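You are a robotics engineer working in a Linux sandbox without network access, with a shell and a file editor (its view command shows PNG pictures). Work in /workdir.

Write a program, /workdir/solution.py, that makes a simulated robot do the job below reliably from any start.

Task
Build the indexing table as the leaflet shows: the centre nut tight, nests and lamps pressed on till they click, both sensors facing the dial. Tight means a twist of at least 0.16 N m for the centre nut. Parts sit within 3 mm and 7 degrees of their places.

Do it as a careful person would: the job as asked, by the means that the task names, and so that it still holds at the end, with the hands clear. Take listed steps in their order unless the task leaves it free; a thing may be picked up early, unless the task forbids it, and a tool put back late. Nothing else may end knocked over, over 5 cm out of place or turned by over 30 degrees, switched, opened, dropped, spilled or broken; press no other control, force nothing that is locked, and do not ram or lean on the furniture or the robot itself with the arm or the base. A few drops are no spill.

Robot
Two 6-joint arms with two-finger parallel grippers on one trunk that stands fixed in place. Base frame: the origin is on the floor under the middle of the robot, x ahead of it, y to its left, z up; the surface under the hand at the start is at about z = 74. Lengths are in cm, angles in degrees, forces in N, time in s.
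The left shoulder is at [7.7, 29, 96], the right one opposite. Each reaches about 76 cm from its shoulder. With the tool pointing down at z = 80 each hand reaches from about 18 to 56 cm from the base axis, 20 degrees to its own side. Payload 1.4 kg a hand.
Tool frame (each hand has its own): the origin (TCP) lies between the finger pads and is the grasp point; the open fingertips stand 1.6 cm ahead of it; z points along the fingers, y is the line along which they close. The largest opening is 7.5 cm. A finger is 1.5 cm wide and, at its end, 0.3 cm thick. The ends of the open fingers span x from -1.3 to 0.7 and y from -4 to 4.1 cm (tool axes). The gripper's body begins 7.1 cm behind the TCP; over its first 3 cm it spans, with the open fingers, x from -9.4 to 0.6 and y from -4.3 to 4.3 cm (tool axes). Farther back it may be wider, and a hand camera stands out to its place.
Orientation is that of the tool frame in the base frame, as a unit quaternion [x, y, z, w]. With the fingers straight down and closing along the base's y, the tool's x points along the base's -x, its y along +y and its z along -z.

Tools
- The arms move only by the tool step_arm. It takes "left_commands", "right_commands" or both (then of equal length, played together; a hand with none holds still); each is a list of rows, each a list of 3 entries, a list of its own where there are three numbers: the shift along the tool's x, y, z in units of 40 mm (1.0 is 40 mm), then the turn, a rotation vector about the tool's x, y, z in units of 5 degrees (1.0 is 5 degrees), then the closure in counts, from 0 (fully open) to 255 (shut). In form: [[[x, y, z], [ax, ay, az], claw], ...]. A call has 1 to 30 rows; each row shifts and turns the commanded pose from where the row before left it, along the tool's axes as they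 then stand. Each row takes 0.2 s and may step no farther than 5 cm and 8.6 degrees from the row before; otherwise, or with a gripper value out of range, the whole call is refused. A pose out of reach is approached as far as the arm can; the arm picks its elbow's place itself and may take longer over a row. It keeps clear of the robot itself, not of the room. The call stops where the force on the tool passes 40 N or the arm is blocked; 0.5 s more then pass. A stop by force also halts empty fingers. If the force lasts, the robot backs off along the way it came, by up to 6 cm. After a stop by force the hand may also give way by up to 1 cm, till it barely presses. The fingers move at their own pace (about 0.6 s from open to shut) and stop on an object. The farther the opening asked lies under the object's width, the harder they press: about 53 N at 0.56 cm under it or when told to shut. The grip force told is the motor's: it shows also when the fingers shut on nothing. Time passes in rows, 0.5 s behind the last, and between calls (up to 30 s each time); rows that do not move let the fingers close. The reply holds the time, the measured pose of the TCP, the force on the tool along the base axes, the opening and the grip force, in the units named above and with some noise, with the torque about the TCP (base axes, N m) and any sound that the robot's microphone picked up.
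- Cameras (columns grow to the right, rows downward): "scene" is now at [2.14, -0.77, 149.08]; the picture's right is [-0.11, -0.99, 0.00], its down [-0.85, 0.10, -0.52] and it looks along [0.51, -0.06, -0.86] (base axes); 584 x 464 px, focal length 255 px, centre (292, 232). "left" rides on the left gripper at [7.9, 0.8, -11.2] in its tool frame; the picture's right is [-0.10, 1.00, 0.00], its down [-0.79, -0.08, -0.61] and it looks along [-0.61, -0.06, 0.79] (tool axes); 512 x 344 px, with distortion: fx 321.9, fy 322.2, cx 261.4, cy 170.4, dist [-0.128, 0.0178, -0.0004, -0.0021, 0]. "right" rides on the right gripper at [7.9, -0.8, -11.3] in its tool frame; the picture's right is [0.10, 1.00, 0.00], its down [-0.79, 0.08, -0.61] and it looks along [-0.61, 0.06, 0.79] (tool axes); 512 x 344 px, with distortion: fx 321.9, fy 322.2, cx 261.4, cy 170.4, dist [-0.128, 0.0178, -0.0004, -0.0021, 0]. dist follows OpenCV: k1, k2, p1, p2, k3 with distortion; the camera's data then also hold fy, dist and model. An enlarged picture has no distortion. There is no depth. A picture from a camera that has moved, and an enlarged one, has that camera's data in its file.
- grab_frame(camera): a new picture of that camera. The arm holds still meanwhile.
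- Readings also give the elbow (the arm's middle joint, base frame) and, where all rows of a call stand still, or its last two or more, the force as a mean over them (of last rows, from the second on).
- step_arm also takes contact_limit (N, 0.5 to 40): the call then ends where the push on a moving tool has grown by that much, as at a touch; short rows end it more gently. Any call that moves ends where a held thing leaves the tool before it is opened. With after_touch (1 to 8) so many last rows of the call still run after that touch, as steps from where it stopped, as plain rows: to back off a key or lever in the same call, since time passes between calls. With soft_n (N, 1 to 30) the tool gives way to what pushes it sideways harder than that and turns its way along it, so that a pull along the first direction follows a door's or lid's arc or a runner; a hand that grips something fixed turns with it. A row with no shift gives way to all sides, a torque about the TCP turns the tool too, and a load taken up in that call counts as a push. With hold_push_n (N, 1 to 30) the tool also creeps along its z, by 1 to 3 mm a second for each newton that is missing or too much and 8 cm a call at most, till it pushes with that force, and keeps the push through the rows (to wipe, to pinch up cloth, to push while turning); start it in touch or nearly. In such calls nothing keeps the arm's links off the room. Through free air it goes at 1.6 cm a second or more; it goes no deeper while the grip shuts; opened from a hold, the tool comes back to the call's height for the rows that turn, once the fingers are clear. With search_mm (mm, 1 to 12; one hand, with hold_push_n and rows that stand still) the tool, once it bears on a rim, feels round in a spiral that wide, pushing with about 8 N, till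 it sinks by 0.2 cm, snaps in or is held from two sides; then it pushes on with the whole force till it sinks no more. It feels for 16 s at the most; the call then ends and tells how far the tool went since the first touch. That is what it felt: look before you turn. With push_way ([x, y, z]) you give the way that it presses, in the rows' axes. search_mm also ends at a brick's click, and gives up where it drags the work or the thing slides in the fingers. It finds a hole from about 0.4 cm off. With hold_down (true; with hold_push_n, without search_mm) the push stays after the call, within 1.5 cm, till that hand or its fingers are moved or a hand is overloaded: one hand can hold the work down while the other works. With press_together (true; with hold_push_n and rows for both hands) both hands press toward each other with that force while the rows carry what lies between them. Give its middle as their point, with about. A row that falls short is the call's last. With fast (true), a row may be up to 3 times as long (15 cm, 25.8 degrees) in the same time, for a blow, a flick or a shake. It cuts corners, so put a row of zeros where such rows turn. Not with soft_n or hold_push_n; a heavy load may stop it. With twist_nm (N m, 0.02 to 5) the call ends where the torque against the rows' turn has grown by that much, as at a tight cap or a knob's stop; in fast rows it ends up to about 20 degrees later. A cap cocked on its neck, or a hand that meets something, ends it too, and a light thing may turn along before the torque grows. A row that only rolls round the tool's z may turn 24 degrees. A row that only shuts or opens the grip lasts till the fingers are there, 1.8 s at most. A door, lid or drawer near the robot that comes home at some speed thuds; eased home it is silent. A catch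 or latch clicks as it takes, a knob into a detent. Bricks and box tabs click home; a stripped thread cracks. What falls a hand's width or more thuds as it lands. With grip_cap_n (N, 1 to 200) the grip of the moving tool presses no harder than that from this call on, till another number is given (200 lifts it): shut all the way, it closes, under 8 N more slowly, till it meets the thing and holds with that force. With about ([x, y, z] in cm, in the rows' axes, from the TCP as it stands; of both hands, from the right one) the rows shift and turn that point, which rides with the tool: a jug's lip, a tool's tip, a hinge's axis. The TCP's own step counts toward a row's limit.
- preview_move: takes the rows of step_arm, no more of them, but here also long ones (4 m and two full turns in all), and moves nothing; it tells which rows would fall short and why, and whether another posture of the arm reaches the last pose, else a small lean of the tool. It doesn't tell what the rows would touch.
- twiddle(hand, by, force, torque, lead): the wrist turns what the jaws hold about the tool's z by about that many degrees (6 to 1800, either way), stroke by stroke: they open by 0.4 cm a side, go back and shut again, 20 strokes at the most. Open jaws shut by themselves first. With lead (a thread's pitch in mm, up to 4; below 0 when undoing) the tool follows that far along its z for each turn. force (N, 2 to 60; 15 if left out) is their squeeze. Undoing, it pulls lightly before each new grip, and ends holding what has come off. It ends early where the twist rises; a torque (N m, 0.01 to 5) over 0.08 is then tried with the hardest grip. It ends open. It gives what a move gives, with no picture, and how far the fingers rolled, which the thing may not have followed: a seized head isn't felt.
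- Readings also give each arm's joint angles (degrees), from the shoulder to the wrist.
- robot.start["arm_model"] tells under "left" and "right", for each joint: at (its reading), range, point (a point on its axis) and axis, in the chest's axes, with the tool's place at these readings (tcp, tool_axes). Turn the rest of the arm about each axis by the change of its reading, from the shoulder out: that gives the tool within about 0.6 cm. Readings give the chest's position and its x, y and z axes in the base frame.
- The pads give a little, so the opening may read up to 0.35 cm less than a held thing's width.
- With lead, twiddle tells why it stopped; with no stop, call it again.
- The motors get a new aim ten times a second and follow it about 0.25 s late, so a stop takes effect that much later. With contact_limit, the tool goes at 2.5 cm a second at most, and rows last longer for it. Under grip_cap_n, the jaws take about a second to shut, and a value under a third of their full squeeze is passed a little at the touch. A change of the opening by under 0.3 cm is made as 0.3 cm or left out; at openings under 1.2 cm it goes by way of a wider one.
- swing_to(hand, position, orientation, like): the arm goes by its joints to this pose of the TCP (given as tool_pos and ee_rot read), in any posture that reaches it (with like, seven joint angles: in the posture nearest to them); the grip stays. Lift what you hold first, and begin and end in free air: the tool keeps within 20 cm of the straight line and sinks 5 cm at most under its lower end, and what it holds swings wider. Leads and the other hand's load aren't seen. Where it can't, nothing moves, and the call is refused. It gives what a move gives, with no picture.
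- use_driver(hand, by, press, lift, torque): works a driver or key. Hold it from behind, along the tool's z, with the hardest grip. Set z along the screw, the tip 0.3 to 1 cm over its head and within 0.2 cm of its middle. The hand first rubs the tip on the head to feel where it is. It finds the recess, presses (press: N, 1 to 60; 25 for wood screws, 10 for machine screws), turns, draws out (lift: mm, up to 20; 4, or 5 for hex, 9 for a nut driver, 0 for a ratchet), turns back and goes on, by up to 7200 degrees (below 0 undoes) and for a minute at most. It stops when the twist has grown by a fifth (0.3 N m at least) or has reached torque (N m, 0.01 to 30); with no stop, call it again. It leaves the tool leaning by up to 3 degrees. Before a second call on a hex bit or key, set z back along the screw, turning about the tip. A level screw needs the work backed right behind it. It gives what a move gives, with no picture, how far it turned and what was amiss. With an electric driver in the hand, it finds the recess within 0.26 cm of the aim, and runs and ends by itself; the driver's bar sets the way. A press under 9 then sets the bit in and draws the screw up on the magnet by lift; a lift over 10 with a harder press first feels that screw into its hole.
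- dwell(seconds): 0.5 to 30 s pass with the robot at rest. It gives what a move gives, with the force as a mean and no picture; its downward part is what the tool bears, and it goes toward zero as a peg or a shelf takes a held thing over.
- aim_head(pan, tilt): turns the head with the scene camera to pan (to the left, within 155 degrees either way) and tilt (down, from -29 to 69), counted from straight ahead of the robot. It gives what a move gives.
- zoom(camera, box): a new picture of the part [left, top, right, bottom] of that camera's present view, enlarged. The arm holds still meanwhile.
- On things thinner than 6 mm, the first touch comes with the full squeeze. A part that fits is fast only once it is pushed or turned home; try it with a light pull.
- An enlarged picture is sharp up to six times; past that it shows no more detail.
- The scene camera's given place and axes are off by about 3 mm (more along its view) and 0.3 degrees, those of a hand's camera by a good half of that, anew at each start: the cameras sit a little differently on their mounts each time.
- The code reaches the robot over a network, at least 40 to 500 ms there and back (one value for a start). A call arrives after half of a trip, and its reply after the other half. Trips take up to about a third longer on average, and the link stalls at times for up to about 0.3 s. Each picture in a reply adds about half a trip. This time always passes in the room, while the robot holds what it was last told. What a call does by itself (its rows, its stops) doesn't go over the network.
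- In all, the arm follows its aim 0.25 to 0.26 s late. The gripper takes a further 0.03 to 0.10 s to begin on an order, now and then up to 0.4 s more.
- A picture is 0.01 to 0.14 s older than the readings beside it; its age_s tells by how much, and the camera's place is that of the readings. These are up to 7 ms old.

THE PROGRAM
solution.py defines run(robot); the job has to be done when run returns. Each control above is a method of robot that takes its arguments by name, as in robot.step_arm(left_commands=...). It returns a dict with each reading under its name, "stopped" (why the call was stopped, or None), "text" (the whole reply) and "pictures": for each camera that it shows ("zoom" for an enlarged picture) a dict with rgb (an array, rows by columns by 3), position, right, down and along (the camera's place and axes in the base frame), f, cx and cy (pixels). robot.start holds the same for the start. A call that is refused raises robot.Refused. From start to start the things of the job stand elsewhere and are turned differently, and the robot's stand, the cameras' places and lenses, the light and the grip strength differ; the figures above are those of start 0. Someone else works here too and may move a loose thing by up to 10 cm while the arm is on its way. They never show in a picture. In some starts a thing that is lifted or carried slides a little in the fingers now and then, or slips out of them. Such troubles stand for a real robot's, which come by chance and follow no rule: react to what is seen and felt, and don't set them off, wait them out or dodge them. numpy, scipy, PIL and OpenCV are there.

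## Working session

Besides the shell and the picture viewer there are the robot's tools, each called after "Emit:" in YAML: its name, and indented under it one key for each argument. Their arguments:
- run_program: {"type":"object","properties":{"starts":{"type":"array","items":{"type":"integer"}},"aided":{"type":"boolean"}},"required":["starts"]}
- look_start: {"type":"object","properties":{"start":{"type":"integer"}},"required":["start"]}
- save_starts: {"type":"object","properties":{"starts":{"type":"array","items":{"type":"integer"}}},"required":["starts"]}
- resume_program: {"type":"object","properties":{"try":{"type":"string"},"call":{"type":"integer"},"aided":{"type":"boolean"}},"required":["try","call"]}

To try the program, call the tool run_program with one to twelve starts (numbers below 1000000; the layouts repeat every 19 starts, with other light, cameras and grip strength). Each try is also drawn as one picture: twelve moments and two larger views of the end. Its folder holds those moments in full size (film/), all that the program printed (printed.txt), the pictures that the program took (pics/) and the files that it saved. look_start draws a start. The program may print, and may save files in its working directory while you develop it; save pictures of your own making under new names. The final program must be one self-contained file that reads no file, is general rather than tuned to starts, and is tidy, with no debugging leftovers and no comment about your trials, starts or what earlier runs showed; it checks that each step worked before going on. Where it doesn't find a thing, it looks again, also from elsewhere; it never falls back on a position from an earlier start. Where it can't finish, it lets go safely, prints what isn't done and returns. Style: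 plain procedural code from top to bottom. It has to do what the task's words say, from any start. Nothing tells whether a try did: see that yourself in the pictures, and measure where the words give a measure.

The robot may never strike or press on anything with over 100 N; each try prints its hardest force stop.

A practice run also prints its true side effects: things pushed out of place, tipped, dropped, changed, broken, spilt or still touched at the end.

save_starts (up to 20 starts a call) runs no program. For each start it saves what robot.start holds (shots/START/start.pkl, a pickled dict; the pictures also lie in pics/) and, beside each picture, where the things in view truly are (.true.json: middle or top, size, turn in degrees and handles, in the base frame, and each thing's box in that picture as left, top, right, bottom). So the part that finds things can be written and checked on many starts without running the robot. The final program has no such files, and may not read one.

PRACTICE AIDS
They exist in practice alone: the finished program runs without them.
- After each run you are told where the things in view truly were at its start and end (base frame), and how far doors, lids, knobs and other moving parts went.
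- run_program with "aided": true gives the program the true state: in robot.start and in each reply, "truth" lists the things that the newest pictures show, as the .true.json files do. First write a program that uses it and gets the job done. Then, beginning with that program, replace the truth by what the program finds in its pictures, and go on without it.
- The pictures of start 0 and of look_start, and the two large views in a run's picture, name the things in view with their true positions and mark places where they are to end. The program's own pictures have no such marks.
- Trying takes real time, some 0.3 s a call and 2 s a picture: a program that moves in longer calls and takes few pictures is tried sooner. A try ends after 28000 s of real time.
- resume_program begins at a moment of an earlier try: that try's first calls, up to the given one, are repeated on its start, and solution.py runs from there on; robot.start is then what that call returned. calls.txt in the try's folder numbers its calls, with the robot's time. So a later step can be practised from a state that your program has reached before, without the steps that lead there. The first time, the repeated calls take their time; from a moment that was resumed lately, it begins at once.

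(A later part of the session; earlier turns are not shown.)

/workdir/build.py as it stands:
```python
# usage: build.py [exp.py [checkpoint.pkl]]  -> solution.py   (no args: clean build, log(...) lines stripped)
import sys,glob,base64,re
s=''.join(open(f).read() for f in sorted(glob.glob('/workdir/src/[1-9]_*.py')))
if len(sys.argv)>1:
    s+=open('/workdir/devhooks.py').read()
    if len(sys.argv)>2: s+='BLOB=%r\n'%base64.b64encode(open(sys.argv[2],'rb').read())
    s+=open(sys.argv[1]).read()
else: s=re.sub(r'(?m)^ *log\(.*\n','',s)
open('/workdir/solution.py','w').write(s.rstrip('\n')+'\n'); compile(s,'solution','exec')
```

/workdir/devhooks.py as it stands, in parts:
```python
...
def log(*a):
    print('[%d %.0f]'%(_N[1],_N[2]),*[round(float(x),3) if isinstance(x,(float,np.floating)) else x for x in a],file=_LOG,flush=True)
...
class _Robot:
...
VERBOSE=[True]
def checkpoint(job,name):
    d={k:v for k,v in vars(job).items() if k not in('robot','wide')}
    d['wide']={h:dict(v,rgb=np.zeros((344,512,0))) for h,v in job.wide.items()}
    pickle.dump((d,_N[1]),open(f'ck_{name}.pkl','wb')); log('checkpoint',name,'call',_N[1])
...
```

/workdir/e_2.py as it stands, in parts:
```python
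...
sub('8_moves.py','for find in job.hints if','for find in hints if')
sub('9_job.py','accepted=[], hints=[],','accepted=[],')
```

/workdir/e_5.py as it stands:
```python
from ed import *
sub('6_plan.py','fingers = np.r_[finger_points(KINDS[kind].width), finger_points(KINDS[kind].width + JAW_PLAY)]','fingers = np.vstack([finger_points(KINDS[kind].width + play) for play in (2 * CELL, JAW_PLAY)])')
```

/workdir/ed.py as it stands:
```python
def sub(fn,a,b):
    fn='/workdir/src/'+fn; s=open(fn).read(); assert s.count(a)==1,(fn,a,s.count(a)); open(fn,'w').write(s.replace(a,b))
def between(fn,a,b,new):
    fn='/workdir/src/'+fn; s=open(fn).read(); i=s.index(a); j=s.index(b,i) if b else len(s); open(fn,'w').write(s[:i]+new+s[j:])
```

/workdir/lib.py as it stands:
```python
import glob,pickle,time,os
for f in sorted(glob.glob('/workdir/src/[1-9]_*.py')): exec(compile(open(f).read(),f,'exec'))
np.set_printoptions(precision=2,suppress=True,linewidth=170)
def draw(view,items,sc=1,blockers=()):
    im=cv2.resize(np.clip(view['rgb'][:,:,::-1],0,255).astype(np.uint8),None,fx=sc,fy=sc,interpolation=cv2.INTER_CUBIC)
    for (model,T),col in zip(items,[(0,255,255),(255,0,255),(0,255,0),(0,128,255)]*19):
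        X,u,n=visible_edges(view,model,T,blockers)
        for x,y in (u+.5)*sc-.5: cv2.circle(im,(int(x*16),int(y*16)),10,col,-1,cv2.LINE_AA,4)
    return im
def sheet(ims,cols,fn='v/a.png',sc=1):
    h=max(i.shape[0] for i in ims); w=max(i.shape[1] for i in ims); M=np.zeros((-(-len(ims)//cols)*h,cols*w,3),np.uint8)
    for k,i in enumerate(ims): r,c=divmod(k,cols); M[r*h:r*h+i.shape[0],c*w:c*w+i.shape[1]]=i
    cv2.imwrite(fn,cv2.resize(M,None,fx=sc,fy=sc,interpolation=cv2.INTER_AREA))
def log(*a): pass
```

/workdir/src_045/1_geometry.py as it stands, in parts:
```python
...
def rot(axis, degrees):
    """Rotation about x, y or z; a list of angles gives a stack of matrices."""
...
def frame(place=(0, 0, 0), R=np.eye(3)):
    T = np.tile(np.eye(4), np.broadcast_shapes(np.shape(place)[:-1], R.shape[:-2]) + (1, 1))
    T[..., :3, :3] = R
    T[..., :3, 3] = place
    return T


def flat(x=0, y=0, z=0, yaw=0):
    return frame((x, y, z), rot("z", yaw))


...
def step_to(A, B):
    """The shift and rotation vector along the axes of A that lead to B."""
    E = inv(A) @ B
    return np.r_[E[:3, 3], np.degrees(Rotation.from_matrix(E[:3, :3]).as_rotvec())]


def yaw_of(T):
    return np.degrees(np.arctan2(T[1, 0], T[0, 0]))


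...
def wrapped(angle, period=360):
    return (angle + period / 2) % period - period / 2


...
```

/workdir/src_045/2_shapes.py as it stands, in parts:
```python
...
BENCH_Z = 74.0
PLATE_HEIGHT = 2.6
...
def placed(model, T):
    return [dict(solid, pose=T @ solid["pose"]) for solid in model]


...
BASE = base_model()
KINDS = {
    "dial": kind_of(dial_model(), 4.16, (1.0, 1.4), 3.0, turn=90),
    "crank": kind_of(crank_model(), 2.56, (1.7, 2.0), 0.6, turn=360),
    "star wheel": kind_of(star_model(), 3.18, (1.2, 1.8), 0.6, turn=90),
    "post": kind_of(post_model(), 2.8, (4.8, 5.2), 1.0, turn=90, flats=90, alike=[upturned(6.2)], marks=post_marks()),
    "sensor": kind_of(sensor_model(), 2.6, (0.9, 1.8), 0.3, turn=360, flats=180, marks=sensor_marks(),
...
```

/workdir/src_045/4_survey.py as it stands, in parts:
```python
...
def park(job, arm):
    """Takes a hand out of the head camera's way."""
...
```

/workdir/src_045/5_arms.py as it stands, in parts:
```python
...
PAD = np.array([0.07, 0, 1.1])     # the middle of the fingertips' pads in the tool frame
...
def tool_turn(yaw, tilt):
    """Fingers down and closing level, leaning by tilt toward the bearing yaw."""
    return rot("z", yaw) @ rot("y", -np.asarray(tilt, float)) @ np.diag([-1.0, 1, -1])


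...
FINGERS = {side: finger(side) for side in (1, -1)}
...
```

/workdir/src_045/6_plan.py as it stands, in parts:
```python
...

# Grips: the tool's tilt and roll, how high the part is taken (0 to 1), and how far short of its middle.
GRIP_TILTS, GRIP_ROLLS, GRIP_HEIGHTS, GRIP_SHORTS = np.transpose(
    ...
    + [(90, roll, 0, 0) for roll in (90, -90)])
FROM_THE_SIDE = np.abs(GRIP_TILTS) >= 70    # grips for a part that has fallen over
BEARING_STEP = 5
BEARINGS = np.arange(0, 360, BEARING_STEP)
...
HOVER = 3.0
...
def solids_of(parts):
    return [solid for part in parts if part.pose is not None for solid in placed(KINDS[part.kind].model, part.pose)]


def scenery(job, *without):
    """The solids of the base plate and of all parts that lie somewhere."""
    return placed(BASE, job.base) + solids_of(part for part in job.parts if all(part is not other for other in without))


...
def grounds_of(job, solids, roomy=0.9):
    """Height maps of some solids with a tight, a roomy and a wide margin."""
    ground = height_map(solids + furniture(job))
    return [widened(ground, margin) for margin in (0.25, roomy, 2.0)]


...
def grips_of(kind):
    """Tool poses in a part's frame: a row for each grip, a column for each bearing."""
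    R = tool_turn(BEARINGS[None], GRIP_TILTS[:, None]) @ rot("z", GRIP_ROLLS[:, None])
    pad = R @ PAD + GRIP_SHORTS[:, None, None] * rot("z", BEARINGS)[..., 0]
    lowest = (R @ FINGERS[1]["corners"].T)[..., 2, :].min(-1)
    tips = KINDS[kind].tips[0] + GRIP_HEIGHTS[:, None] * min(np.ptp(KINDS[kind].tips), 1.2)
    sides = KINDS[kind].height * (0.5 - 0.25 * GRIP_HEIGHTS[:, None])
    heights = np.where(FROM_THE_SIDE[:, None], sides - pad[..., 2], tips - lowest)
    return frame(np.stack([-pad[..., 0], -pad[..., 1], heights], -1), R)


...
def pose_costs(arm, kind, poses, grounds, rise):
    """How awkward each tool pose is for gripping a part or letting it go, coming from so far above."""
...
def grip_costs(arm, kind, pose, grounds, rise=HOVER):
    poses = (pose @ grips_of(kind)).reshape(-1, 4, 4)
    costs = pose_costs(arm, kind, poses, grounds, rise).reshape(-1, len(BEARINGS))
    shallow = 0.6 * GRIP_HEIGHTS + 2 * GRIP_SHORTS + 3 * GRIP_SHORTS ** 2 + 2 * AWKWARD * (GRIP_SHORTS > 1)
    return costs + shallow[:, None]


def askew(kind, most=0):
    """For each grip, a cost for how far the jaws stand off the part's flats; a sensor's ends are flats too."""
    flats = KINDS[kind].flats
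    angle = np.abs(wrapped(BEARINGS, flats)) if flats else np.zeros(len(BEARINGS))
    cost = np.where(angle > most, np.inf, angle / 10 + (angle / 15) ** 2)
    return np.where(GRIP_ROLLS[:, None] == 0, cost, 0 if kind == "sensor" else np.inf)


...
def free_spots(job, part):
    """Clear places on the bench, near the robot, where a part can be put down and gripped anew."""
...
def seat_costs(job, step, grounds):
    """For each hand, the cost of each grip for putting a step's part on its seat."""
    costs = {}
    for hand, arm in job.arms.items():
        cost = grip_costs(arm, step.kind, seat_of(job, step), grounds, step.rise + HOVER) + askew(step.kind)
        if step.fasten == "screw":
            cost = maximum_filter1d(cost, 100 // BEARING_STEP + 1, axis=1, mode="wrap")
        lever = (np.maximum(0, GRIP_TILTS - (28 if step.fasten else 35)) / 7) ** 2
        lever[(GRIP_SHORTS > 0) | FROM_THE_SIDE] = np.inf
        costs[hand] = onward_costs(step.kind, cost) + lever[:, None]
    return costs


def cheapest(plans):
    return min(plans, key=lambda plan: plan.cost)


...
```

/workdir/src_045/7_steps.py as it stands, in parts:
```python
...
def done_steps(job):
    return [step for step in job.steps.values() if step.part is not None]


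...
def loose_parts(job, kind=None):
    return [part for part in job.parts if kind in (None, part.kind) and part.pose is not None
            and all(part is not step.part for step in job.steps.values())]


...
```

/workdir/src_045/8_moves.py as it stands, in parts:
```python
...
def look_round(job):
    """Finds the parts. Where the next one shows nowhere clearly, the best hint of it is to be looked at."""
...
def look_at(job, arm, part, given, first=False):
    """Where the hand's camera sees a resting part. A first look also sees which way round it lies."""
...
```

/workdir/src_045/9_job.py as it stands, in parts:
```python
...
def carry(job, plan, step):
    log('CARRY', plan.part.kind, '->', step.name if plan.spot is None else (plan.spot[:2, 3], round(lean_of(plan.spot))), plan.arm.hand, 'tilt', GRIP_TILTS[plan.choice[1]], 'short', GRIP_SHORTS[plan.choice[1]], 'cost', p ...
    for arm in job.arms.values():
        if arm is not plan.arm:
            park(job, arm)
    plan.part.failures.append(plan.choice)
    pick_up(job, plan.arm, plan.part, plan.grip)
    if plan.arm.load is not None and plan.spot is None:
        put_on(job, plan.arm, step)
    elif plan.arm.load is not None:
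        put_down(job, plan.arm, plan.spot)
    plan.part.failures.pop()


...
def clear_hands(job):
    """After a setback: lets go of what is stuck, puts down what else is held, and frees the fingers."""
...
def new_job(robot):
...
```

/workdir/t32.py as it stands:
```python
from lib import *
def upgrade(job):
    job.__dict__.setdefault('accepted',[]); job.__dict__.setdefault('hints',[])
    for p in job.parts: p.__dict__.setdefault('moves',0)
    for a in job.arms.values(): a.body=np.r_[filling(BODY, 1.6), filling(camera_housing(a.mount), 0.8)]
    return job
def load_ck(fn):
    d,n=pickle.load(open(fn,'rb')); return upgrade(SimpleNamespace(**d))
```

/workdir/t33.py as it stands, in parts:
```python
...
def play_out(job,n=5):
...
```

```bash
cd /workdir; cat > t73.py <<'E'
# maps of the shadow behind the table: present grips vs. slanted ones
from t32 import *
import sys
def slanted(kind,tilts,slants,heights,shorts,bearings):
    t,r,h,s,b=[a.ravel() for a in np.meshgrid(tilts,slants,heights,shorts,bearings,indexing='ij')]
    R=rot('z',b)@rot('x',r)@tool_turn(0*t,t)
    pad=R@PAD+s[:,None]*rot('z',b)[...,0]
    lowest=(R@FINGERS[1]['corners'].T)[...,2,:].min(-1)
    return frame(np.stack([-pad[:,0],-pad[:,1],h-lowest],-1),R),np.c_[t,r,h,s,b]
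d=sys.argv[1]
for ck,kind in (('centre_nut','nut'),('nest_for_red','nest'),('red_workpiece','red workpiece'),('left_post','post'),('left_sensor','sensor'),('red_lamp','red lamp')):
    job=load_ck(f'runs/{d}/ck_{ck}.pkl'); K=KINDS[kind]
    fixed=grounds_of(job,placed(BASE,job.base)+solids_of(s.part for s in done_steps(job)))
    top=K.tips[0]+min(np.ptp(K.tips),1.2)
    G,P=slanted(kind,np.arange(20,61,2.5),[-20,-15,-10,-5,5,10,15,20],[top],[0],np.arange(-90,91,5))
    G2,P2=slanted(kind,np.arange(20,61,2.5),[-20,-15,-10,-5,0,5,10,15,20],[K.height-0.8],[0],np.arange(-90,91,5))
    print(ck,job.base[:2,3],'tips',top,K.height)
    for x in (12.2+K.radius+0.8,16,18,20,22,24):
        row=['','','']
        for y in range(-8,9,2):
            pose=job.base@flat(x,y,-PLATE_HEIGHT)
            a=min((grip_costs(arm,kind,pose,fixed)+askew(kind,30)).min() for arm in job.arms.values())
            def f(G,P):
                ang=np.abs(wrapped(P[:,4],K.flats)) if K.flats else 0*P[:,4]
                return min((pose_costs(arm,kind,pose@G,fixed,HOVER)+np.where(ang>30,np.inf,ang/10+(ang/15)**2)).min() for arm in job.arms.values())
            b=min(a,f(G,P)+0.6); c=min(b,f(G2,P2)+2)
            for i,v in enumerate((a,b,c)): row[i]+='%3.0f'%v if np.isfinite(v) else '  #'
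        print('%4.1f'%x,' |'.join(row))
E
python3 t73.py 038_start104 > v/m1.txt & python3 t73.py 044_start247 > v/m2.txt; wait; cat v/m1.txt v/m2.txt
```

```text
centre_nut [46.7  -3.04] tips 0.95 1.6
14.5   1  2  4  5 20  #  # 20  4 |  1  2  2  3  5  7  5  5  4 |  1  2  2  3  5  7  5  5  4
16.0   0  1  1  2  2  3  3  2  1 |  0  1  1  2  2  2  3  2  1 |  0  1  1  2  2  2  3  2  1
18.0   1  1  1  1  2  2  2  1  1 |  1  1  1  1  2  2  2  1  1 |  1  1  1  1  2  2  2  1  1
20.0   1  1  2  2  2  2  2  2  1 |  1  1  2  2  2  2  2  2  1 |  1  1  2  2  2  2  2  2  1
22.0   1  2  2  2  2  2  3  3  2 |  1  2  2  2  2  2  3  3  2 |  1  2  2  2  2  2  3  3  2
24.0   2  2  3  3  3  4  5  4  3 |  2  2  3  3  3  4  5  4  3 |  2  2  3  3  3  4  5  4  3
nest_for_red [46.7  -3.04] tips 1.2 1.92
14.9   1  1  3  4  # 34 19  3  2 |  1  1  2  3  3  6  3  3  2 |  1  1  2  3  3  6  3  3  2
16.0   0  1  1  2  2  3  3  2  1 |  0  1  1  2  2  3  3  2  1 |  0  1  1  2  2  3  3  2  1
18.0   1  1  1  1  2  2  2  1  1 |  1  1  1  1  2  2  2  1  1 |  1  1  1  1  2  2  2  1  1
20.0   1  1  2  2  2  2  2  2  1 |  1  1  2  2  2  2  2  2  1 |  1  1  2  2  2  2  2  2  1
22.0   1  2  2  2  2  2  3  2  2 |  1  2  2  2  2  2  3  2  2 |  1  2  2  2  2  2  3  2  2
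24.0   2  2  3  3  3  4  6  5  3 |  2  2  3  3  3  4  5  5  3 |  2  2  3  3  3  4  5  5  3
red_workpiece [46.7  -3.04] tips 1.7 2.4
14.5   0  1  2  3 18  # 18  3  1 |  0  1  2  3  4  6  4  3  1 |  0  1  2  3  4  6  4  3  1
16.0   0  0  0  2  2  2  2  1  1 |  0  0  0  2  2  2  2  1  1 |  0  0  0  2  2  2  2  1  1
18.0   1  1  1  1  1  2  1  1  1 |  1  1  1  1  1  2  1  1  1 |  1  1  1  1  1  2  1  1  1
20.0   1  1  1  2  2  2  2  1  1 |  1  1  1  2  2  2  2  1  1 |  1  1  1  2  2  2  2  1  1
22.0   1  1  2  2  2  2  3  2  2 |  1  1  2  2  2  2  3  2  2 |  1  1  2  2  2  2  3  2  2
24.0   2  2  2  2  2  3  4  4  3 |  2  2  2  2  2  3  4  4  3 |  2  2  2  2  2  3  4  4  3
left_post [46.7  -3.04] tips 5.2 7.2
15.0   1  1  2  3  3  5  4  4  2 |  1  1  2  3  3  5  4  4  2 |  1  1  2  3  3  5  4  4  2
16.0   1  2  2  3  3  5  4  4  3 |  1  2  2  3  3  4  4  4  2 |  1  2  2  3  3  4  4  4  2
18.0   1  2  3  4  4  5  6  4  2 |  1  2  3  4  4  4  6  4  2 |  1  2  3  4  4  4  6  4  2
20.0   1  2  2  3  5  5  5  4  2 |  1  2  2  3  5  5  5  4  2 |  1  2  2  3  5  5  5  4  2
22.0   1  2  3  4  6  7  5  3  2 |  1  2  3  4  6  6  5  3  2 |  1  2  3  4  6  6  5  3  2
24.0   1  2  3  4  5  6  5  4  3 |  1  2  3  4  5  6  5  4  3 |  1  2  3  4  5  6  5  4  3
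left_sensor [46.7  -3.04] tips 1.8 2.76
15.3   2  9  #  #  #  #  # 23  6 |  2  4  7 24 24 24 13  8  5 |  2  4  7 24 24 24 13  8  5
16.0   2  9  #  #  # 39  #  9  6 |  2  4  6 21 23 24 12  8  5 |  2  4  6 21 23 24 12  8  5
18.0   2  3 18 36  #  # 24  6  4 |  2  3  4  6 14 26 10  6  4 |  2  3  4  6 11 26 10  6  4
20.0   2  3  5  7 23 25 10  4  3 |  2  3  5  6  9 10  6  4  3 |  2  3  5  6  9 10  6  4  3
22.0   2  3  4  5  9 23 10  6  4 |  2  3  4  5  7  9  7  5  4 |  2  3  4  5  7  9  7  5  4
24.0   3  2  3  4  6  7 11 15  8 |  3  2  3  4  6  7 11 15  8 |  3  2  3  4  6  7 11 15  8
red_lamp [46.7  -3.04] tips 2.5 4.0
14.7   1  5 18 19  # 20 18  3  2 |  1  2  2  4 22  4  3  2  2 |  1  2  2  4 22  4  3  2  2
16.0   1  2  2  3  4  4  3  2  1 |  1  2  2  3  4  4  3  2  1 |  1  2  2  3  4  4  3  2  1
18.0   1  1  1  2  3  3  2  1  1 |  1  1  1  2  3  3  2  1  1 |  1  1  1  2  3  3  2  1  1
20.0   1  1  1  2  3  3  2  1  1 |  1  1  1  2  3  3  2  1  1 |  1  1  1  2  3  3  2  1  1
22.0   1  1  2  2  3  3  3  2  2 |  1  1  2  2  3  3  3  2  2 |  1  1  2  2  3  3  3  2  2
24.0   2  2  3  2  3  3  4  4  3 |  2  2  3  2  3  3  4  4  3 |  2  2  3  2  3  3  4  4  3
centre_nut [45.42  1.59] tips 0.95 1.6
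14.5   2  3 21  #  #  # 35 19  3 |  2  3  4  6  7  5  4  3  2 |  2  3  4  6  7  5  4  3  2
16.0   1  1  2  4  4  3  2  1  1 |  1  1  2  3  3  2  2  1  1 |  1  1  2  3  3  2  2  1  1
18.0   1  2  2  2  2  1  1  1  1 |  1  2  2  2  2  1  1  1  1 |  1  2  2  2  2  1  1  1  1
20.0   2  2  3  3  2  2  2  1  1 |  2  2  3  3  2  2  2  1  1 |  2  2  3  3  2  2  2  1  1
22.0   2  3  5  7  5  3  2  2  1 |  2  3  4  4  4  3  2  2  1 |  2  3  4  4  4  3  2  2  1
24.0   3  5  7 22 24 23  7  5  4 |  3  4  5  6 24 22  7  5  4 |  3  4  5  6 24 22  7  5  4
nest_for_red [45.42  1.59] tips 1.2 1.92
14.9   1  2 18 18  # 18  3  2  1 |  1  2  3  5  6  4  3  2  1 |  1  2  3  5  6  4  3  2  1
16.0   1  1  2  4  3  3  2  1  1 |  1  1  2  3  3  3  2  1  1 |  1  1  2  3  3  3  2  1  1
18.0   1  1  2  3  2  1  1  1  1 |  1  1  2  3  2  1  1  1  1 |  1  1  2  3  2  1  1  1  1
20.0   1  2  3  3  2  2  1  1  1 |  1  2  3  3  2  2  1  1  1 |  1  2  3  3  2  2  1  1  1
22.0   2  3  4  5  4  3  2  1  1 |  2  3  4  4  4  3  2  1  1 |  2  3  4  4  4  3  2  1  1
24.0   3  4  7 22 39  9  6  5  4 |  3  4  5 22 39  9  6  5  4 |  3  4  5 22 39  9  6  5  4
red_workpiece [45.42  1.59] tips 1.7 2.4
14.5   1  2 17  #  # 18 17  2  1 |  1  2  4  5  6  5  3  2  1 |  1  2  4  5  6  5  3  2  1
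16.0   1  1  2  2  3  2  1  1  1 |  1  1  2  2  3  2  1  1  1 |  1  1  2  2  3  2  1  1  1
18.0   1  1  2  2  1  1  1  1  1 |  1  1  2  2  1  1  1  1  1 |  1  1  2  2  1  1  1  1  1
20.0   1  2  3  3  2  2  1  1  1 |  1  2  3  3  2  2  1  1  1 |  1  2  3  3  2  2  1  1  1
22.0   2  3  4  4  3  3  2  1  1 |  2  3  3  4  3  3  2  1  1 |  2  3  3  4  3  3  2  1  1
24.0   3  4  5 10 21  6  4  4  3 |  3  4  5  5 21  6  4  4  3 |  3  4  5  5 21  6  4  4  3
left_post [45.42  1.59] tips 5.2 7.2
15.0   2  3  3  4  5  4  3  3  2 |  2  3  3  4  5  4  3  3  2 |  2  3  3  4  5  4  3  3  2
16.0   2  3  4  4  4  4  4  3  2 |  2  3  4  4  4  4  4  3  2 |  2  3  4  4  4  4  4  3  2
18.0   2  3  5  5  5  5  4  3  2 |  2  3  5  5  5  5  4  3  2 |  2  3  5  5  5  5  4  3  2
20.0   2  3  5  6  7  5  3  3  2 |  2  3  5  6  6  5  3  3  2 |  2  3  5  6  6  5  3  3  2
22.0   2  3  4  6  7  5  4  3  2 |  2  3  4  6  7  5  4  3  2 |  2  3  4  6  7  5  4  3  2
24.0   3  3  4  5  6  4  3  2  2 |  3  3  4  5  6  4  3  2  2 |  3  3  4  5  6  4  3  2  2
left_sensor [45.42  1.59] tips 1.8 2.76
15.3   2 12  #  #  #  #  #  9  6 |  2  6 12  #  #  # 11  8  5 |  2  6 12  #  # 29 11  8  5
16.0   3  9  #  #  #  #  #  9  5 |  3  6 12  #  # 39 11  7  5 |  3  6 12  #  # 39 11  7  5
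18.0   3  6 25  #  #  # 25  6  4 |  3  5  8 24 45 14  7  4  4 |  3  5  8 24 45 14  7  4  4
20.0   3  5  7 25  # 23  6  3  2 |  3  5  7 10 12  9  5  3  2 |  3  5  7 10 12  9  5  3  2
22.0   4  4  9 28 29  8  5  3  2 |  4  4  5  8 10  7  5  3  2 |  4  4  5  8 10  7  5  3  2
24.0   6  5 23 41 14 10  5  5  3 |  5  5  7 23 14  7  5  4  3 |  5  5  7 23 14  7  5  4  3
red_lamp [45.42  1.59] tips 2.5 4.0
14.7   2  5 18 22  # 19 17  3  1 |  2  2  3  6  #  4  2  2  1 |  2  2  3  6 41  4  2  2  1
16.0   2  2  3  4  7  4  3  2  1 |  2  2  3  4  6  3  2  2  1 |  2  2  3  4  6  3  2  2  1
18.0   1  2  2  3  4  3  2  1  1 |  1  2  2  3  4  3  2  1  1 |  1  2  2  3  4  3  2  1  1
20.0   2  2  3  4  3  2  1  1  1 |  2  2  3  4  3  2  1  1  1 |  2  2  3  4  3  2  1  1  1
22.0   2  3  3  4  3  2  2  1  1 |  2  3  3  4  3  2  2  1  1 |  2  3  3  4  3  2  2  1  1
24.0   3  4  5  8  5  4  4  3  3 |  3  4  4  5  5  4  4  3  3 |  3  4  4  5  5  4  4  3  3
```

```bash
cd /workdir; cat x18.py; echo -----; cat xf.py; echo ------; cat devhooks.py; cat ed.py; cat rep.sh lg.sh
```

```text
_set_gap=set_gap
def set_gap(job,arm,gap,**o):
    if gap: return _set_gap(job,arm,gap,**o)
    def tell(tag):
        r=job.robot.last; j,s=inverse(arm.hand,forward(arm.hand,arm.aim))
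        log('  ',tag,'tool',tool_pose(arm)[:3,3],'motors',arm.motors,'aim',arm.aim,'stretch %.2f'%s,'gap',arm.gap,'F',r[arm.hand+'_wrist_force'])
        p=job.robot.zoom(camera=arm.hand,box=[130,100,390,275])['pictures']['zoom']; cv2.imwrite('h%d_%s.jpg'%(_N[1],tag),p['rgb'][:,:,::-1])
    tell('before')
    _set_gap(job,arm,gap,**o)
    tell('after')
def run(robot):
    robot=_Robot(robot); VERBOSE[0]=False
    job=new_job(robot); look_round(job); checkpoint(job,'seen')
    for kind in ('nest','red lamp'):
        part=max(loose_parts(job,kind),key=lambda p:p.pose[0,3])
        for _ in range(3):
            try:
                plan=plan_carry(job,part)
                if not np.isfinite(plan.cost): log('NO PLAN',kind,part.pose[:3,3]); break
                carry(job,plan,None)
                if part.moves: log('MOVED',kind); break
            except Exception as e:
                log('TROUBLE',kind,e,'' if type(e) is RuntimeError else traceback.format_exc())
                clear_hands(job); look_round(job)
                part=max(loose_parts(job,kind),key=lambda p:p.pose[0,3])
    for arm in job.arms.values(): park(job,arm)
-----

def run(robot):
    robot=_Robot(robot); VERBOSE[0]=False; KEEP[0]=True
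    go(restore(robot,BLOB) if 'BLOB' in globals() else new_job(robot))
------

# ======== dev hooks
import pickle, time, os, base64, traceback
np.set_printoptions(precision=2,suppress=True,linewidth=200)
_LOG=open('log.txt','w'); _N=[0,0,0.]; _T0=time.time()
def log(*a):
    print('[%d %.0f]'%(_N[1],_N[2]),*[round(float(x),3) if isinstance(x,(float,np.floating)) else x for x in a],file=_LOG,flush=True)
def _draw(view,items,blockers=()):
    im=np.clip(view['rgb'][:,:,::-1],0,255).astype(np.uint8).copy()
    for (model,T),col in zip(items,[(0,255,255),(255,0,255),(0,255,0),(0,128,255)]*19):
        X,u,n=visible_edges(view,model,T,blockers)
        for x,y in u: cv2.circle(im,(int(x*16),int(y*16)),9,col,-1,cv2.LINE_AA,4)
    return im
_fit=fit; KEEP=[False]; QUIET=[False]
_find_parts=find_parts
def find_parts(*a):
    QUIET[0]=True
    try: return _find_parts(*a)
    finally: QUIET[0]=False
def fit(view,model,T,spread,blockers=(),reaches=(6,4,3,2)):
    f=_fit(view,model,T,spread,blockers,reaches)
    if view['rgb'].shape[1]==512 and len(model) and not QUIET[0]:
        _N[0]+=1; os.makedirs('f',exist_ok=True)
        im=_draw(view,[(model,f['pose'])],blockers); cv2.putText(im,'%d c%d %.2f'%(_N[0],_N[1],f['share']),(4,14),0,.5,(0,0,255),1)
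        cv2.imwrite('f/%03d.jpg'%_N[0],im)
        name=next((k for k,v in KINDS.items() if v.model[0]['corners'] is model[0]['corners']),'model')
        log('   fit',_N[0],name,'share %.2f n %d'%(f['share'],f['count']),step_to(T,f['pose']))
        if KEEP[0]: pickle.dump(dict(rgb=cv2.imencode('.png',np.clip(view['rgb'],0,255).astype('uint8'))[1],view={k:view[k] for k in('f','centre','pose')},name=name,T=T,pose=f['pose'],blockers=blockers,spread=spread,model=model),open('f/%03d.pkl'%_N[0],'wb'))
    return f
class _Robot:
    def __init__(s,r): s._r=r; s.start=r.start; s.Refused=r.Refused; s.last=r.start
    def __getattr__(s,n):
        def call(**kw):
            r=getattr(s._r,n)(**kw); _N[1]+=1
            if 'time_s' in r: _N[2]=r['time_s']; s.last=r
            opts={k:v for k,v in kw.items() if not k.endswith('commands')}
            if n not in('zoom','grab_frame'):
                h=kw.get('hand') or ('left' if 'left_commands' in kw else 'right')
                extra={k:v for k,v in r.items() if k not in s.start and k not in('stopped','text','pictures','truth','stops so far') and not k.startswith('stopped') and 'allow' not in k and 'mean' not in k}
                if VERBOSE[0] or r.get('stopped') or extra: log('  ',n,h[0],len(kw.get(h+'_commands',[])),opts or '','F',r.get(h+'_wrist_force'),'gap',r.get(h+'_finger_gap'),r.get(h+'_finger_force'),r.get('stopped') or '',extra or '')
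            return r
        return call
VERBOSE=[True]
def checkpoint(job,name):
    d={k:v for k,v in vars(job).items() if k not in('robot','wide')}
    d['wide']={h:dict(v,rgb=np.zeros((344,512,0))) for h,v in job.wide.items()}
    pickle.dump((d,_N[1]),open(f'ck_{name}.pkl','wb')); log('checkpoint',name,'call',_N[1])
def restore(robot,blob):
    d,n=pickle.loads(base64.b64decode(blob)); _N[1]=n
    return SimpleNamespace(robot=robot,**d)
def shot(job,name,cam='scene',at=None,mag=5):
    p=job.robot.grab_frame(camera=cam)['pictures'][cam]
    if at is not None:
        v=as_view(p); size=np.array(p['rgb'].shape[1::-1]); c=np.clip(project(v,at),size/mag/2,size-size/mag/2)
        p=job.robot.zoom(camera=cam,box=np.r_[c-size/mag/2,c+size/mag/2].tolist())['pictures']['zoom']
    cv2.imwrite(f's_{name}.jpg',p['rgb'][:,:,::-1]); return p

def keep_survey(job,view):
    im=_draw(view,[(KINDS[p.kind].model,p.pose) for p in job.parts if p.pose is not None]); cv2.imwrite('survey%d.jpg'%_N[1],im)
    cv2.imwrite('survey%d.png'%_N[1],np.clip(view['rgb'][:,:,::-1],0,255).astype('uint8'))
    pickle.dump(dict(view={k:view[k] for k in('f','centre','pose')},job={k:v for k,v in vars(job).items() if k not in('robot','wide')}),open('survey%d.pkl'%_N[1],'wb'))
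_next_plan=next_plan; _CK=set()
def next_plan(job,step):
    if step.name not in _CK: _CK.add(step.name); checkpoint(job,step.name.replace(' ','_'))
    return _next_plan(job,step)
def go(job):
    try:
        work(job)
        if next_step(job): log('FAILED',next_step(job).name)
        checkpoint(job,'end')
        clear_hands(job)
        for arm in job.arms.values(): park(job,arm)
        shot(job,'end',at=apply(job.base,(1.5,-2,3)),mag=4)
    except Exception: log('CRASH',traceback.format_exc())
    log('END',len(done_steps(job)),'real',time.time()-_T0)

def sub(fn,a,b):
    fn='/workdir/src/'+fn; s=open(fn).read(); assert s.count(a)==1,(fn,a,s.count(a)); open(fn,'w').write(s.replace(a,b))
def between(fn,a,b,new):
    fn='/workdir/src/'+fn; s=open(fn).read(); i=s.index(a); j=s.index(b,i) if b else len(s); open(fn,'w').write(s[:i]+new+s[j:])
#!/bin/bash
# rep.sh <run> : short report
for d in $(ls -d runs/$1_start* | sort -t t -k3 -n); do echo "== $(basename $d) $(grep -h END $d/log.txt | cut -c1-40)"; grep -hE "DROP|REPLAN|TROUBLE|FAILED|CRASH|SLID|SURVEY \[\(|lean [1-9]|, 90\)|short 0.[1-9]|short 1" $d/log.txt | sed 's/array//g; s/  */ /g' | cut -c1-${2:-150} | head -${3:-14}; done
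#!/bin/bash
# lg.sh run_start from to [width]
awk -F'[][ ]' -v a=$2 -v b=$3 '$2>=a && $2<=b' runs/$1/log.txt | grep -v "   fit" | sed 's/array//g; s/  */ /g' | cut -c1-${4:-150}
```

```bash
cd /workdir; python3 - <<'E'
from ed import *
between('6_plan.py',"# Grips: the tool's tilt and roll","FROM_THE_SIDE =",'''# Grips: the tool's tilt, its slant to the side and its roll, how high the part is taken (0 to 1), and
# how far short of its middle. Slanted grips reach behind the table, short ones to the far edge of the reach.
GRIP_TILTS, GRIP_SLANTS, GRIP_ROLLS, GRIP_HEIGHTS, GRIP_SHORTS = np.transpose(
    [(tilt, 0, 0, height, 0) for tilt in np.r_[-40, -35, -30:0:10, 0:30:5, 30:45:2.5, 45:56:5]
     for height in (0, 0.5, 1)]
    + [(tilt, slant, 0, 1, 0) for tilt in np.r_[25:53:2.5] for slant in (-15, -7, 7, 15)]
    + [(tilt, 0, 0, height, short) for tilt in np.r_[42:67:1.5] for short in (0, 0.3, 0.6, 0.9, 1.2)
       for height in (0.5, 1) if height == 1 or short < 1]
    + [(way * tilt, 0, 0, height, 0) for tilt in range(70, 171, 10) for way in (1, -1)
       for height in (0, 1) if height == 0 or tilt > 110]
    + [(90, 0, roll, 0, 0) for roll in (90, -90)])
''')
sub('6_plan.py','''    R = tool_turn(BEARINGS[None], GRIP_TILTS[:, None]) @ rot("z", GRIP_ROLLS[:, None])
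''','''    R = rot("z", BEARINGS) @ (rot("x", GRIP_SLANTS) @ tool_turn(0, GRIP_TILTS) @ rot("z", GRIP_ROLLS))[:, None]
''')
sub('6_plan.py','''    return costs + shallow[:, None]
''','''    return costs + (shallow + 2 * (GRIP_SLANTS != 0))[:, None]
''')
sub('6_plan.py','lever[(GRIP_SHORTS > 0) | FROM_THE_SIDE] = np.inf','lever[(GRIP_SHORTS > 0) | (GRIP_SLANTS != 0) | FROM_THE_SIDE] = np.inf')
sub('9_job.py',"'short', GRIP_SHORTS[plan.choice[1]],","'short', GRIP_SHORTS[plan.choice[1]], 'slant', GRIP_SLANTS[plan.choice[1]],")
E
cat > t74.py <<'E'
from t33 import *
import sys
job=load_ck('runs/038_start104/ck_centre_nut.pkl')
part=loose_parts(job,'nut')[0]; part.pose=flat(60.9+job.base[0,3]-46,-1.1+job.base[1,3]+3,BENCH_Z)
play_out(job)
d=sys.argv[1]
for ck,kind in (('centre_nut','nut'),('nest_for_red','nest'),('left_sensor','sensor'),('red_lamp','red lamp')):
    job=load_ck(f'runs/{d}/ck_{ck}.pkl'); K=KINDS[kind]
    fixed=grounds_of(job,placed(BASE,job.base)+solids_of(s.part for s in done_steps(job))); print(ck)
    for x in (12.2+K.radius+0.8,16,18,20):
        row=''
        for y in range(-8,9,2):
            pose=job.base@flat(x,y,-PLATE_HEIGHT)
            v=min((grip_costs(arm,kind,pose,fixed)+askew(kind,30)).min() for arm in job.arms.values())
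            row+='%3.0f'%v if np.isfinite(v) else '  #'
        print('%4.1f'%x,row)
E
python3 t74.py 038_start104 > v/m1.txt & python3 t74.py 044_start247 > v/m2.txt; wait; paste v/m1.txt v/m2.txt
```

```text
  14s nut left tilt 40.0 h 1.0 short 0.0 cost 13.7 -> [46. 30. 74.] axis [0. 0. 1.]	  15s nut left tilt 40.0 h 1.0 short 0.0 cost 13.7 -> [46. 30. 74.] axis [0. 0. 1.]
  4s nut left tilt 30.0 h 0.0 short 0.0 cost 1.0 -> seat	  3s nut left tilt 30.0 h 0.0 short 0.0 cost 1.0 -> seat
centre_nut	centre_nut
14.5   1  2  4  5  7  9  7  6  4	14.5   2  3  6  8  9  8  6  5  3
16.0   0  1  1  2  2  3  3  2  1	16.0   1  1  2  4  4  3  2  1  1
18.0   1  1  1  1  2  2  2  1  1	18.0   1  2  2  2  2  1  1  1  1
20.0   1  1  2  2  2  2  2  2  1	20.0   2  2  3  3  2  2  2  1  1
nest_for_red	nest_for_red
14.9   1  1  3  4  5  8  6  3  2	14.9   1  2  5  7  8  7  3  2  1
16.0   0  1  1  2  2  3  3  2  1	16.0   1  1  2  4  3  3  2  1  1
18.0   1  1  1  1  2  2  2  1  1	18.0   1  1  2  3  2  1  1  1  1
20.0   1  1  2  2  2  2  2  2  1	20.0   1  2  3  3  2  2  1  1  1
left_sensor	left_sensor
15.3   2  7 13  #  #  # 27 10  6	15.3   2  8 26  #  #  # 13  9  6
16.0   2  6 13 23 25 26 14  9  6	16.0   3  8 14  #  #  # 14  9  5
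18.0   2  3  7  8 24 28 12  6  4	18.0   3  6 10 26  # 25  9  6  4
20.0   2  3  5  7 11 12  8  4  3	20.0   3  5  7 12 14 11  6  3  2
red_lamp	red_lamp
14.7   1  4  5  6  #  7  5  3  2	14.7   2  5  5  7  #  6  4  3  1
16.0   1  2  2  3  4  4  3  2  1	16.0   2  2  3  4  7  4  3  2  1
18.0   1  1  1  2  3  3  2  1  1	18.0   1  2  2  3  4  3  2  1  1
20.0   1  1  1  2  3  3  2  1  1	20.0   2  2  3  4  3  2  1  1  1
```

```bash
cd /workdir; cat > x19.py <<'E'

def run(robot):
    robot=_Robot(robot); VERBOSE[0]=False
    job=new_job(robot); look_round(job); checkpoint(job,'seen')
    for n,kind in enumerate(('nut','nest','red workpiece','sensor','red lamp','short bush','nut','sensor','post')):
        try:
            part=max(loose_parts(job,kind),key=lambda p:p.pose[0,3])
            grounds=grounds_of(job,scenery(job,part)); plans=[]
            for hand,arm in job.arms.items():
                c=grip_costs(arm,kind,part.pose,grounds)+askew(kind,30)+np.where((np.abs(GRIP_SLANTS)==15)&(GRIP_TILTS>=35),0,np.inf)[:,None]
                best=np.unravel_index(c.argmin(),c.shape)
                spots=free_spots(job,part); spot=spots[1 if hand=='left' else 2]
                plans.append(SimpleNamespace(cost=c[best],arm=arm,part=part,grip=grips_of(kind)[best],spot=flat(*spot,yaw_of(part.pose)),choice=(hand,*best)))
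            plan=cheapest(plans)
            if not np.isfinite(plan.cost): log('NO PLAN',kind,part.pose[:3,3]); continue
            carry(job,plan,None)
            log('MOVED',kind,part.pose[:3,3],part.astray)
            seen=look_at(job,plan.arm,part,part.pose,True); log('AFTER',step_to(part.pose,seen))
        except Exception as e:
            log('TROUBLE',kind,e,'' if type(e) is RuntimeError else traceback.format_exc())
            clear_hands(job); look_round(job)
    for arm in job.arms.values(): park(job,arm)
E
python3 build.py x19.py
```

```text
(no output)
```

Emit:
run_program:
  starts: [9,28,4,12]

```text
start 9: the program ran to its end; ended at 326 s after 241 calls; force stops 0; side effects: none; picture: runs/046_start9/film.png
truly, at the start (base frame, cm): short bush middle [50.0, -51.8, 74.6], turned 142.0 degrees; tall bush middle [31.1, 2.3, 74.9], turned 6.0 degrees; drive crank middle [30.7, -21.2, 75.4], turned -136.0 degrees; star wheel middle [31.9, 14.2, 75.8], turned 83.0 degrees; dial plate middle [54.0, 22.6, 75.1], turned -160.0 degrees; red workpiece middle [32.3, -39.8, 75.2], turned -116.0 degrees; yellow workpiece middle [41.1, -49.3, 75.2], turned -32.0 degrees; green workpiece middle [33.9, -10.1, 75.2], turned -136.0 degrees; blue workpiece middle [39.3, -35.8, 75.2], turned 45.0 degrees; sensor post middle [43.1, 43.3, 77.6], turned 78.0 degrees; light sensor middle [62.3, 44.7, 75.4], turned -113.0 degrees; sensor post middle [40.6, 20.0, 77.6], turned 122.0 degrees; light sensor middle [67.7, 0.4, 75.4], turned -106.0 degrees; centre nut middle [61.5, 4.4, 74.8], turned -110.0 degrees; dial nest middle [67.1, -37.1, 74.9], turned -125.0 degrees; dial nest middle [32.9, -32.4, 74.9], turned 26.0 degrees
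truly, at the end (base frame, cm): short bush middle [37.7, -55.5, 74.6], turned 138.0 degrees; tall bush middle [31.1, 2.3, 74.9], turned 6.0 degrees; drive crank middle [30.7, -21.2, 75.4], turned -136.0 degrees; star wheel middle [31.9, 14.2, 75.8], turned 83.0 degrees; dial plate middle [54.0, 22.6, 75.1], turned -160.0 degrees; red workpiece middle [45.3, -41.5, 75.2], turned -117.0 degrees; yellow workpiece middle [41.1, -49.3, 75.2], turned -32.0 degrees; green workpiece middle [33.9, -10.1, 75.2], turned -136.0 degrees; blue workpiece middle [39.3, -35.8, 75.2], turned 45.0 degrees; sensor post middle [45.2, 39.3, 77.6], turned 76.0 degrees; light sensor middle [62.3, 44.7, 75.4], turned -113.0 degrees; sensor post middle [40.6, 20.0, 77.6], turned 122.0 degrees; light sensor middle [67.7, 0.4, 75.4], turned -106.0 degrees; centre nut middle [39.1, 54.3, 74.8], turned -102.0 degrees; dial nest middle [31.8, -60.2, 74.9], turned 56.0 degrees; dial nest middle [32.9, -32.4, 74.9], turned 26.0 degrees

start 28: the program ran to its end; ended at 378 s after 288 calls; force stops 0; side effects: none; picture: runs/046_start28/film.png
truly, at the start (base frame, cm): short bush middle [50.0, -51.8, 74.6], turned 142.0 degrees; tall bush middle [31.1, 2.3, 74.9], turned 6.0 degrees; drive crank middle [30.7, -21.2, 75.4], turned -136.0 degrees; star wheel middle [31.9, 14.2, 75.8], turned 83.0 degrees; dial plate middle [54.0, 22.6, 75.1], turned -160.0 degrees; red workpiece middle [32.3, -39.8, 75.2], turned -116.0 degrees; yellow workpiece middle [41.1, -49.3, 75.2], turned -32.0 degrees; green workpiece middle [33.9, -10.1, 75.2], turned -136.0 degrees; blue workpiece middle [39.3, -35.8, 75.2], turned 45.0 degrees; sensor post middle [43.1, 43.3, 77.6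], turned 78.0 degrees; light sensor middle [62.3, 44.7, 75.4], turned -113.0 degrees; sensor post middle [40.6, 20.0, 77.6], turned 122.0 degrees; light sensor middle [67.7, 0.4, 75.4], turned -106.0 degrees; centre nut middle [61.5, 4.4, 74.8], turned -110.0 degrees; dial nest middle [67.1, -37.1, 74.9], turned -125.0 degrees; dial nest middle [32.9, -32.4, 74.9], turned 26.0 degrees
truly, at the end (base frame, cm): short bush middle [41.0, -56.6, 74.6], turned 143.0 degrees; tall bush middle [31.1, 2.3, 74.9], turned 6.0 degrees; drive crank middle [30.7, -21.2, 75.4], turned -136.0 degrees; star wheel middle [31.9, 14.2, 75.8], turned 83.0 degrees; dial plate middle [54.0, 22.6, 75.1], turned -160.0 degrees; red workpiece middle [45.5, -40.8, 75.2], turned -123.0 degrees; yellow workpiece middle [41.1, -49.3, 75.2], turned -32.0 degrees; green workpiece middle [33.9, -10.1, 75.2], turned -136.0 degrees; blue workpiece middle [39.3, -35.8, 75.2], turned 45.0 degrees; sensor post middle [44.6, 38.7, 77.6], turned 77.0 degrees; light sensor middle [62.3, 44.7, 75.4], turned -113.0 degrees; sensor post middle [40.6, 20.0, 77.6], turned 122.0 degrees; light sensor middle [67.7, 0.4, 75.4], turned -106.0 degrees; centre nut middle [37.9, 53.6, 74.8], turned 168.0 degrees; dial nest middle [32.2, -59.5, 74.9], turned -114.0 degrees; dial nest middle [32.9, -32.4, 74.9], turned 26.0 degrees

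start 4: the program ran to its end; ended at 471 s after 305 calls; force stops 0; side effects: none; picture: runs/046_start4/film.png
truly, at the start (base frame, cm): short bush middle [34.0, 9.3, 74.6], turned 178.0 degrees; tall bush middle [32.3, -3.1, 74.9], turned 53.0 degrees; drive crank middle [56.5, -50.6, 75.4], turned -19.0 degrees; star wheel middle [62.5, 39.8, 75.8], turned 61.0 degrees; dial plate middle [47.5, 17.6, 75.1], turned 178.0 degrees; red workpiece middle [60.1, -26.3, 75.2], turned 1.0 degrees; yellow workpiece middle [54.6, -31.1, 75.2], turned -68.0 degrees; green workpiece middle [50.9, -41.0, 75.2], turned -4.0 degrees; blue workpiece middle [36.8, -44.6, 75.2], turned -94.0 degrees; sensor post middle [40.2, 33.0, 77.6], turned -54.0 degrees; light sensor middle [34.7, 18.0, 75.4], turned 59.0 degrees; sensor post middle [35.0, 40.2, 77.6], turned 111.0 degrees; light sensor middle [41.0, 44.9, 75.4], turned 65.0 degrees; centre nut middle [63.5, -6.3, 74.8], turned -130.0 degrees; dial nest middle [65.1, 2.2, 74.9], turned 96.0 degrees; dial nest middle [43.3, -48.0, 74.9], turned -142.0 degrees
truly, at the end (base frame, cm): short bush middle [47.1, 37.0, 74.6], turned 147.0 degrees; tall bush middle [32.3, -3.1, 74.9], turned 53.0 degrees; drive crank middle [56.5, -50.6, 75.4], turned -19.0 degrees; star wheel middle [62.5, 39.8, 75.8], turned 61.0 degrees; dial plate middle [47.5, 17.6, 75.1], turned 178.0 degrees; red workpiece middle [45.6, -26.1, 75.2], turned 0.0 degrees; yellow workpiece middle [54.6, -31.1, 75.2], turned -68.0 degrees; green workpiece middle [50.9, -41.0, 75.2], turned -4.0 degrees; blue workpiece middle [36.8, -44.6, 75.2], turned -94.0 degrees; sensor post middle [42.1, 32.3, 77.6], turned -53.0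 degrees; light sensor middle [34.7, 18.0, 75.4], turned 59.0 degrees; sensor post middle [35.0, 40.2, 77.6], turned 111.0 degrees; light sensor middle [44.5, 45.9, 75.4], turned 65.0 degrees; centre nut middle [37.6, -54.1, 74.8], turned -129.0 degrees; dial nest middle [38.7, 53.7, 74.9], turned 103.0 degrees; dial nest middle [43.3, -48.0, 74.9], turned -142.0 degrees

start 12: the program ran to its end; ended at 382 s after 273 calls; force stops 0; side effects: none; picture: runs/046_start12/film.png
truly, at the start (base frame, cm): short bush middle [52.4, -29.2, 74.6], turned -20.0 degrees; tall bush middle [48.5, 40.7, 74.9], turned 51.0 degrees; drive crank middle [51.5, -48.7, 75.4], turned 150.0 degrees; star wheel middle [69.4, 44.6, 75.8], turned -176.0 degrees; dial plate middle [54.0, 23.5, 75.1], turned -158.0 degrees; red workpiece middle [30.6, -26.8, 75.2], turned 171.0 degrees; yellow workpiece middle [31.0, -13.9, 75.2], turned -132.0 degrees; green workpiece middle [69.9, -25.3, 75.2], turned -64.0 degrees; blue workpiece middle [67.7, -37.0, 75.2], turned 21.0 degrees; sensor post middle [37.7, 24.8, 77.6], turned -41.0 degrees; light sensor middle [70.6, 30.4, 75.4], turned 138.0 degrees; sensor post middle [42.7, 38.9, 77.6], turned 84.0 degrees; light sensor middle [47.8, 48.8, 75.4], turned -20.0 degrees; centre nut middle [33.2, 12.5, 74.8], turned 32.0 degrees; dial nest middle [44.7, -23.8, 74.9], turned 64.0 degrees; dial nest middle [33.2, -45.6, 74.9], turned 116.0 degrees
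truly, at the end (base frame, cm): short bush middle [46.2, -32.3, 74.6], turned -18.0 degrees; tall bush middle [48.5, 40.7, 74.9], turned 51.0 degrees; drive crank middle [51.5, -48.7, 75.4], turned 150.0 degrees; star wheel middle [69.4, 44.6, 75.8], turned -176.0 degrees; dial plate middle [54.0, 23.5, 75.1], turned -158.0 degrees; red workpiece middle [38.5, -53.9, 75.2], turned 158.0 degrees; yellow workpiece middle [31.0, -13.9, 75.2], turned -132.0 degrees; green workpiece middle [69.9, -25.3, 75.2], turned -64.0 degrees; blue workpiece middle [67.7, -37.0, 75.2], turned 21.0 degrees; sensor post middle [37.7, 24.8, 77.6], turned -41.0 degrees; light sensor middle [37.1, 45.6, 75.4], turned 140.0 degrees; sensor post middle [44.3, 33.3, 77.6], turned 83.0 degrees; light sensor middle [47.8, 48.8, 75.4], turned -20.0 degrees; centre nut middle [41.5, 52.7, 74.8], turned 86.0 degrees; dial nest middle [44.7, -23.8, 74.9], turned 64.0 degrees; dial nest middle [33.2, -45.6, 74.9], turned 116.0 degrees
```

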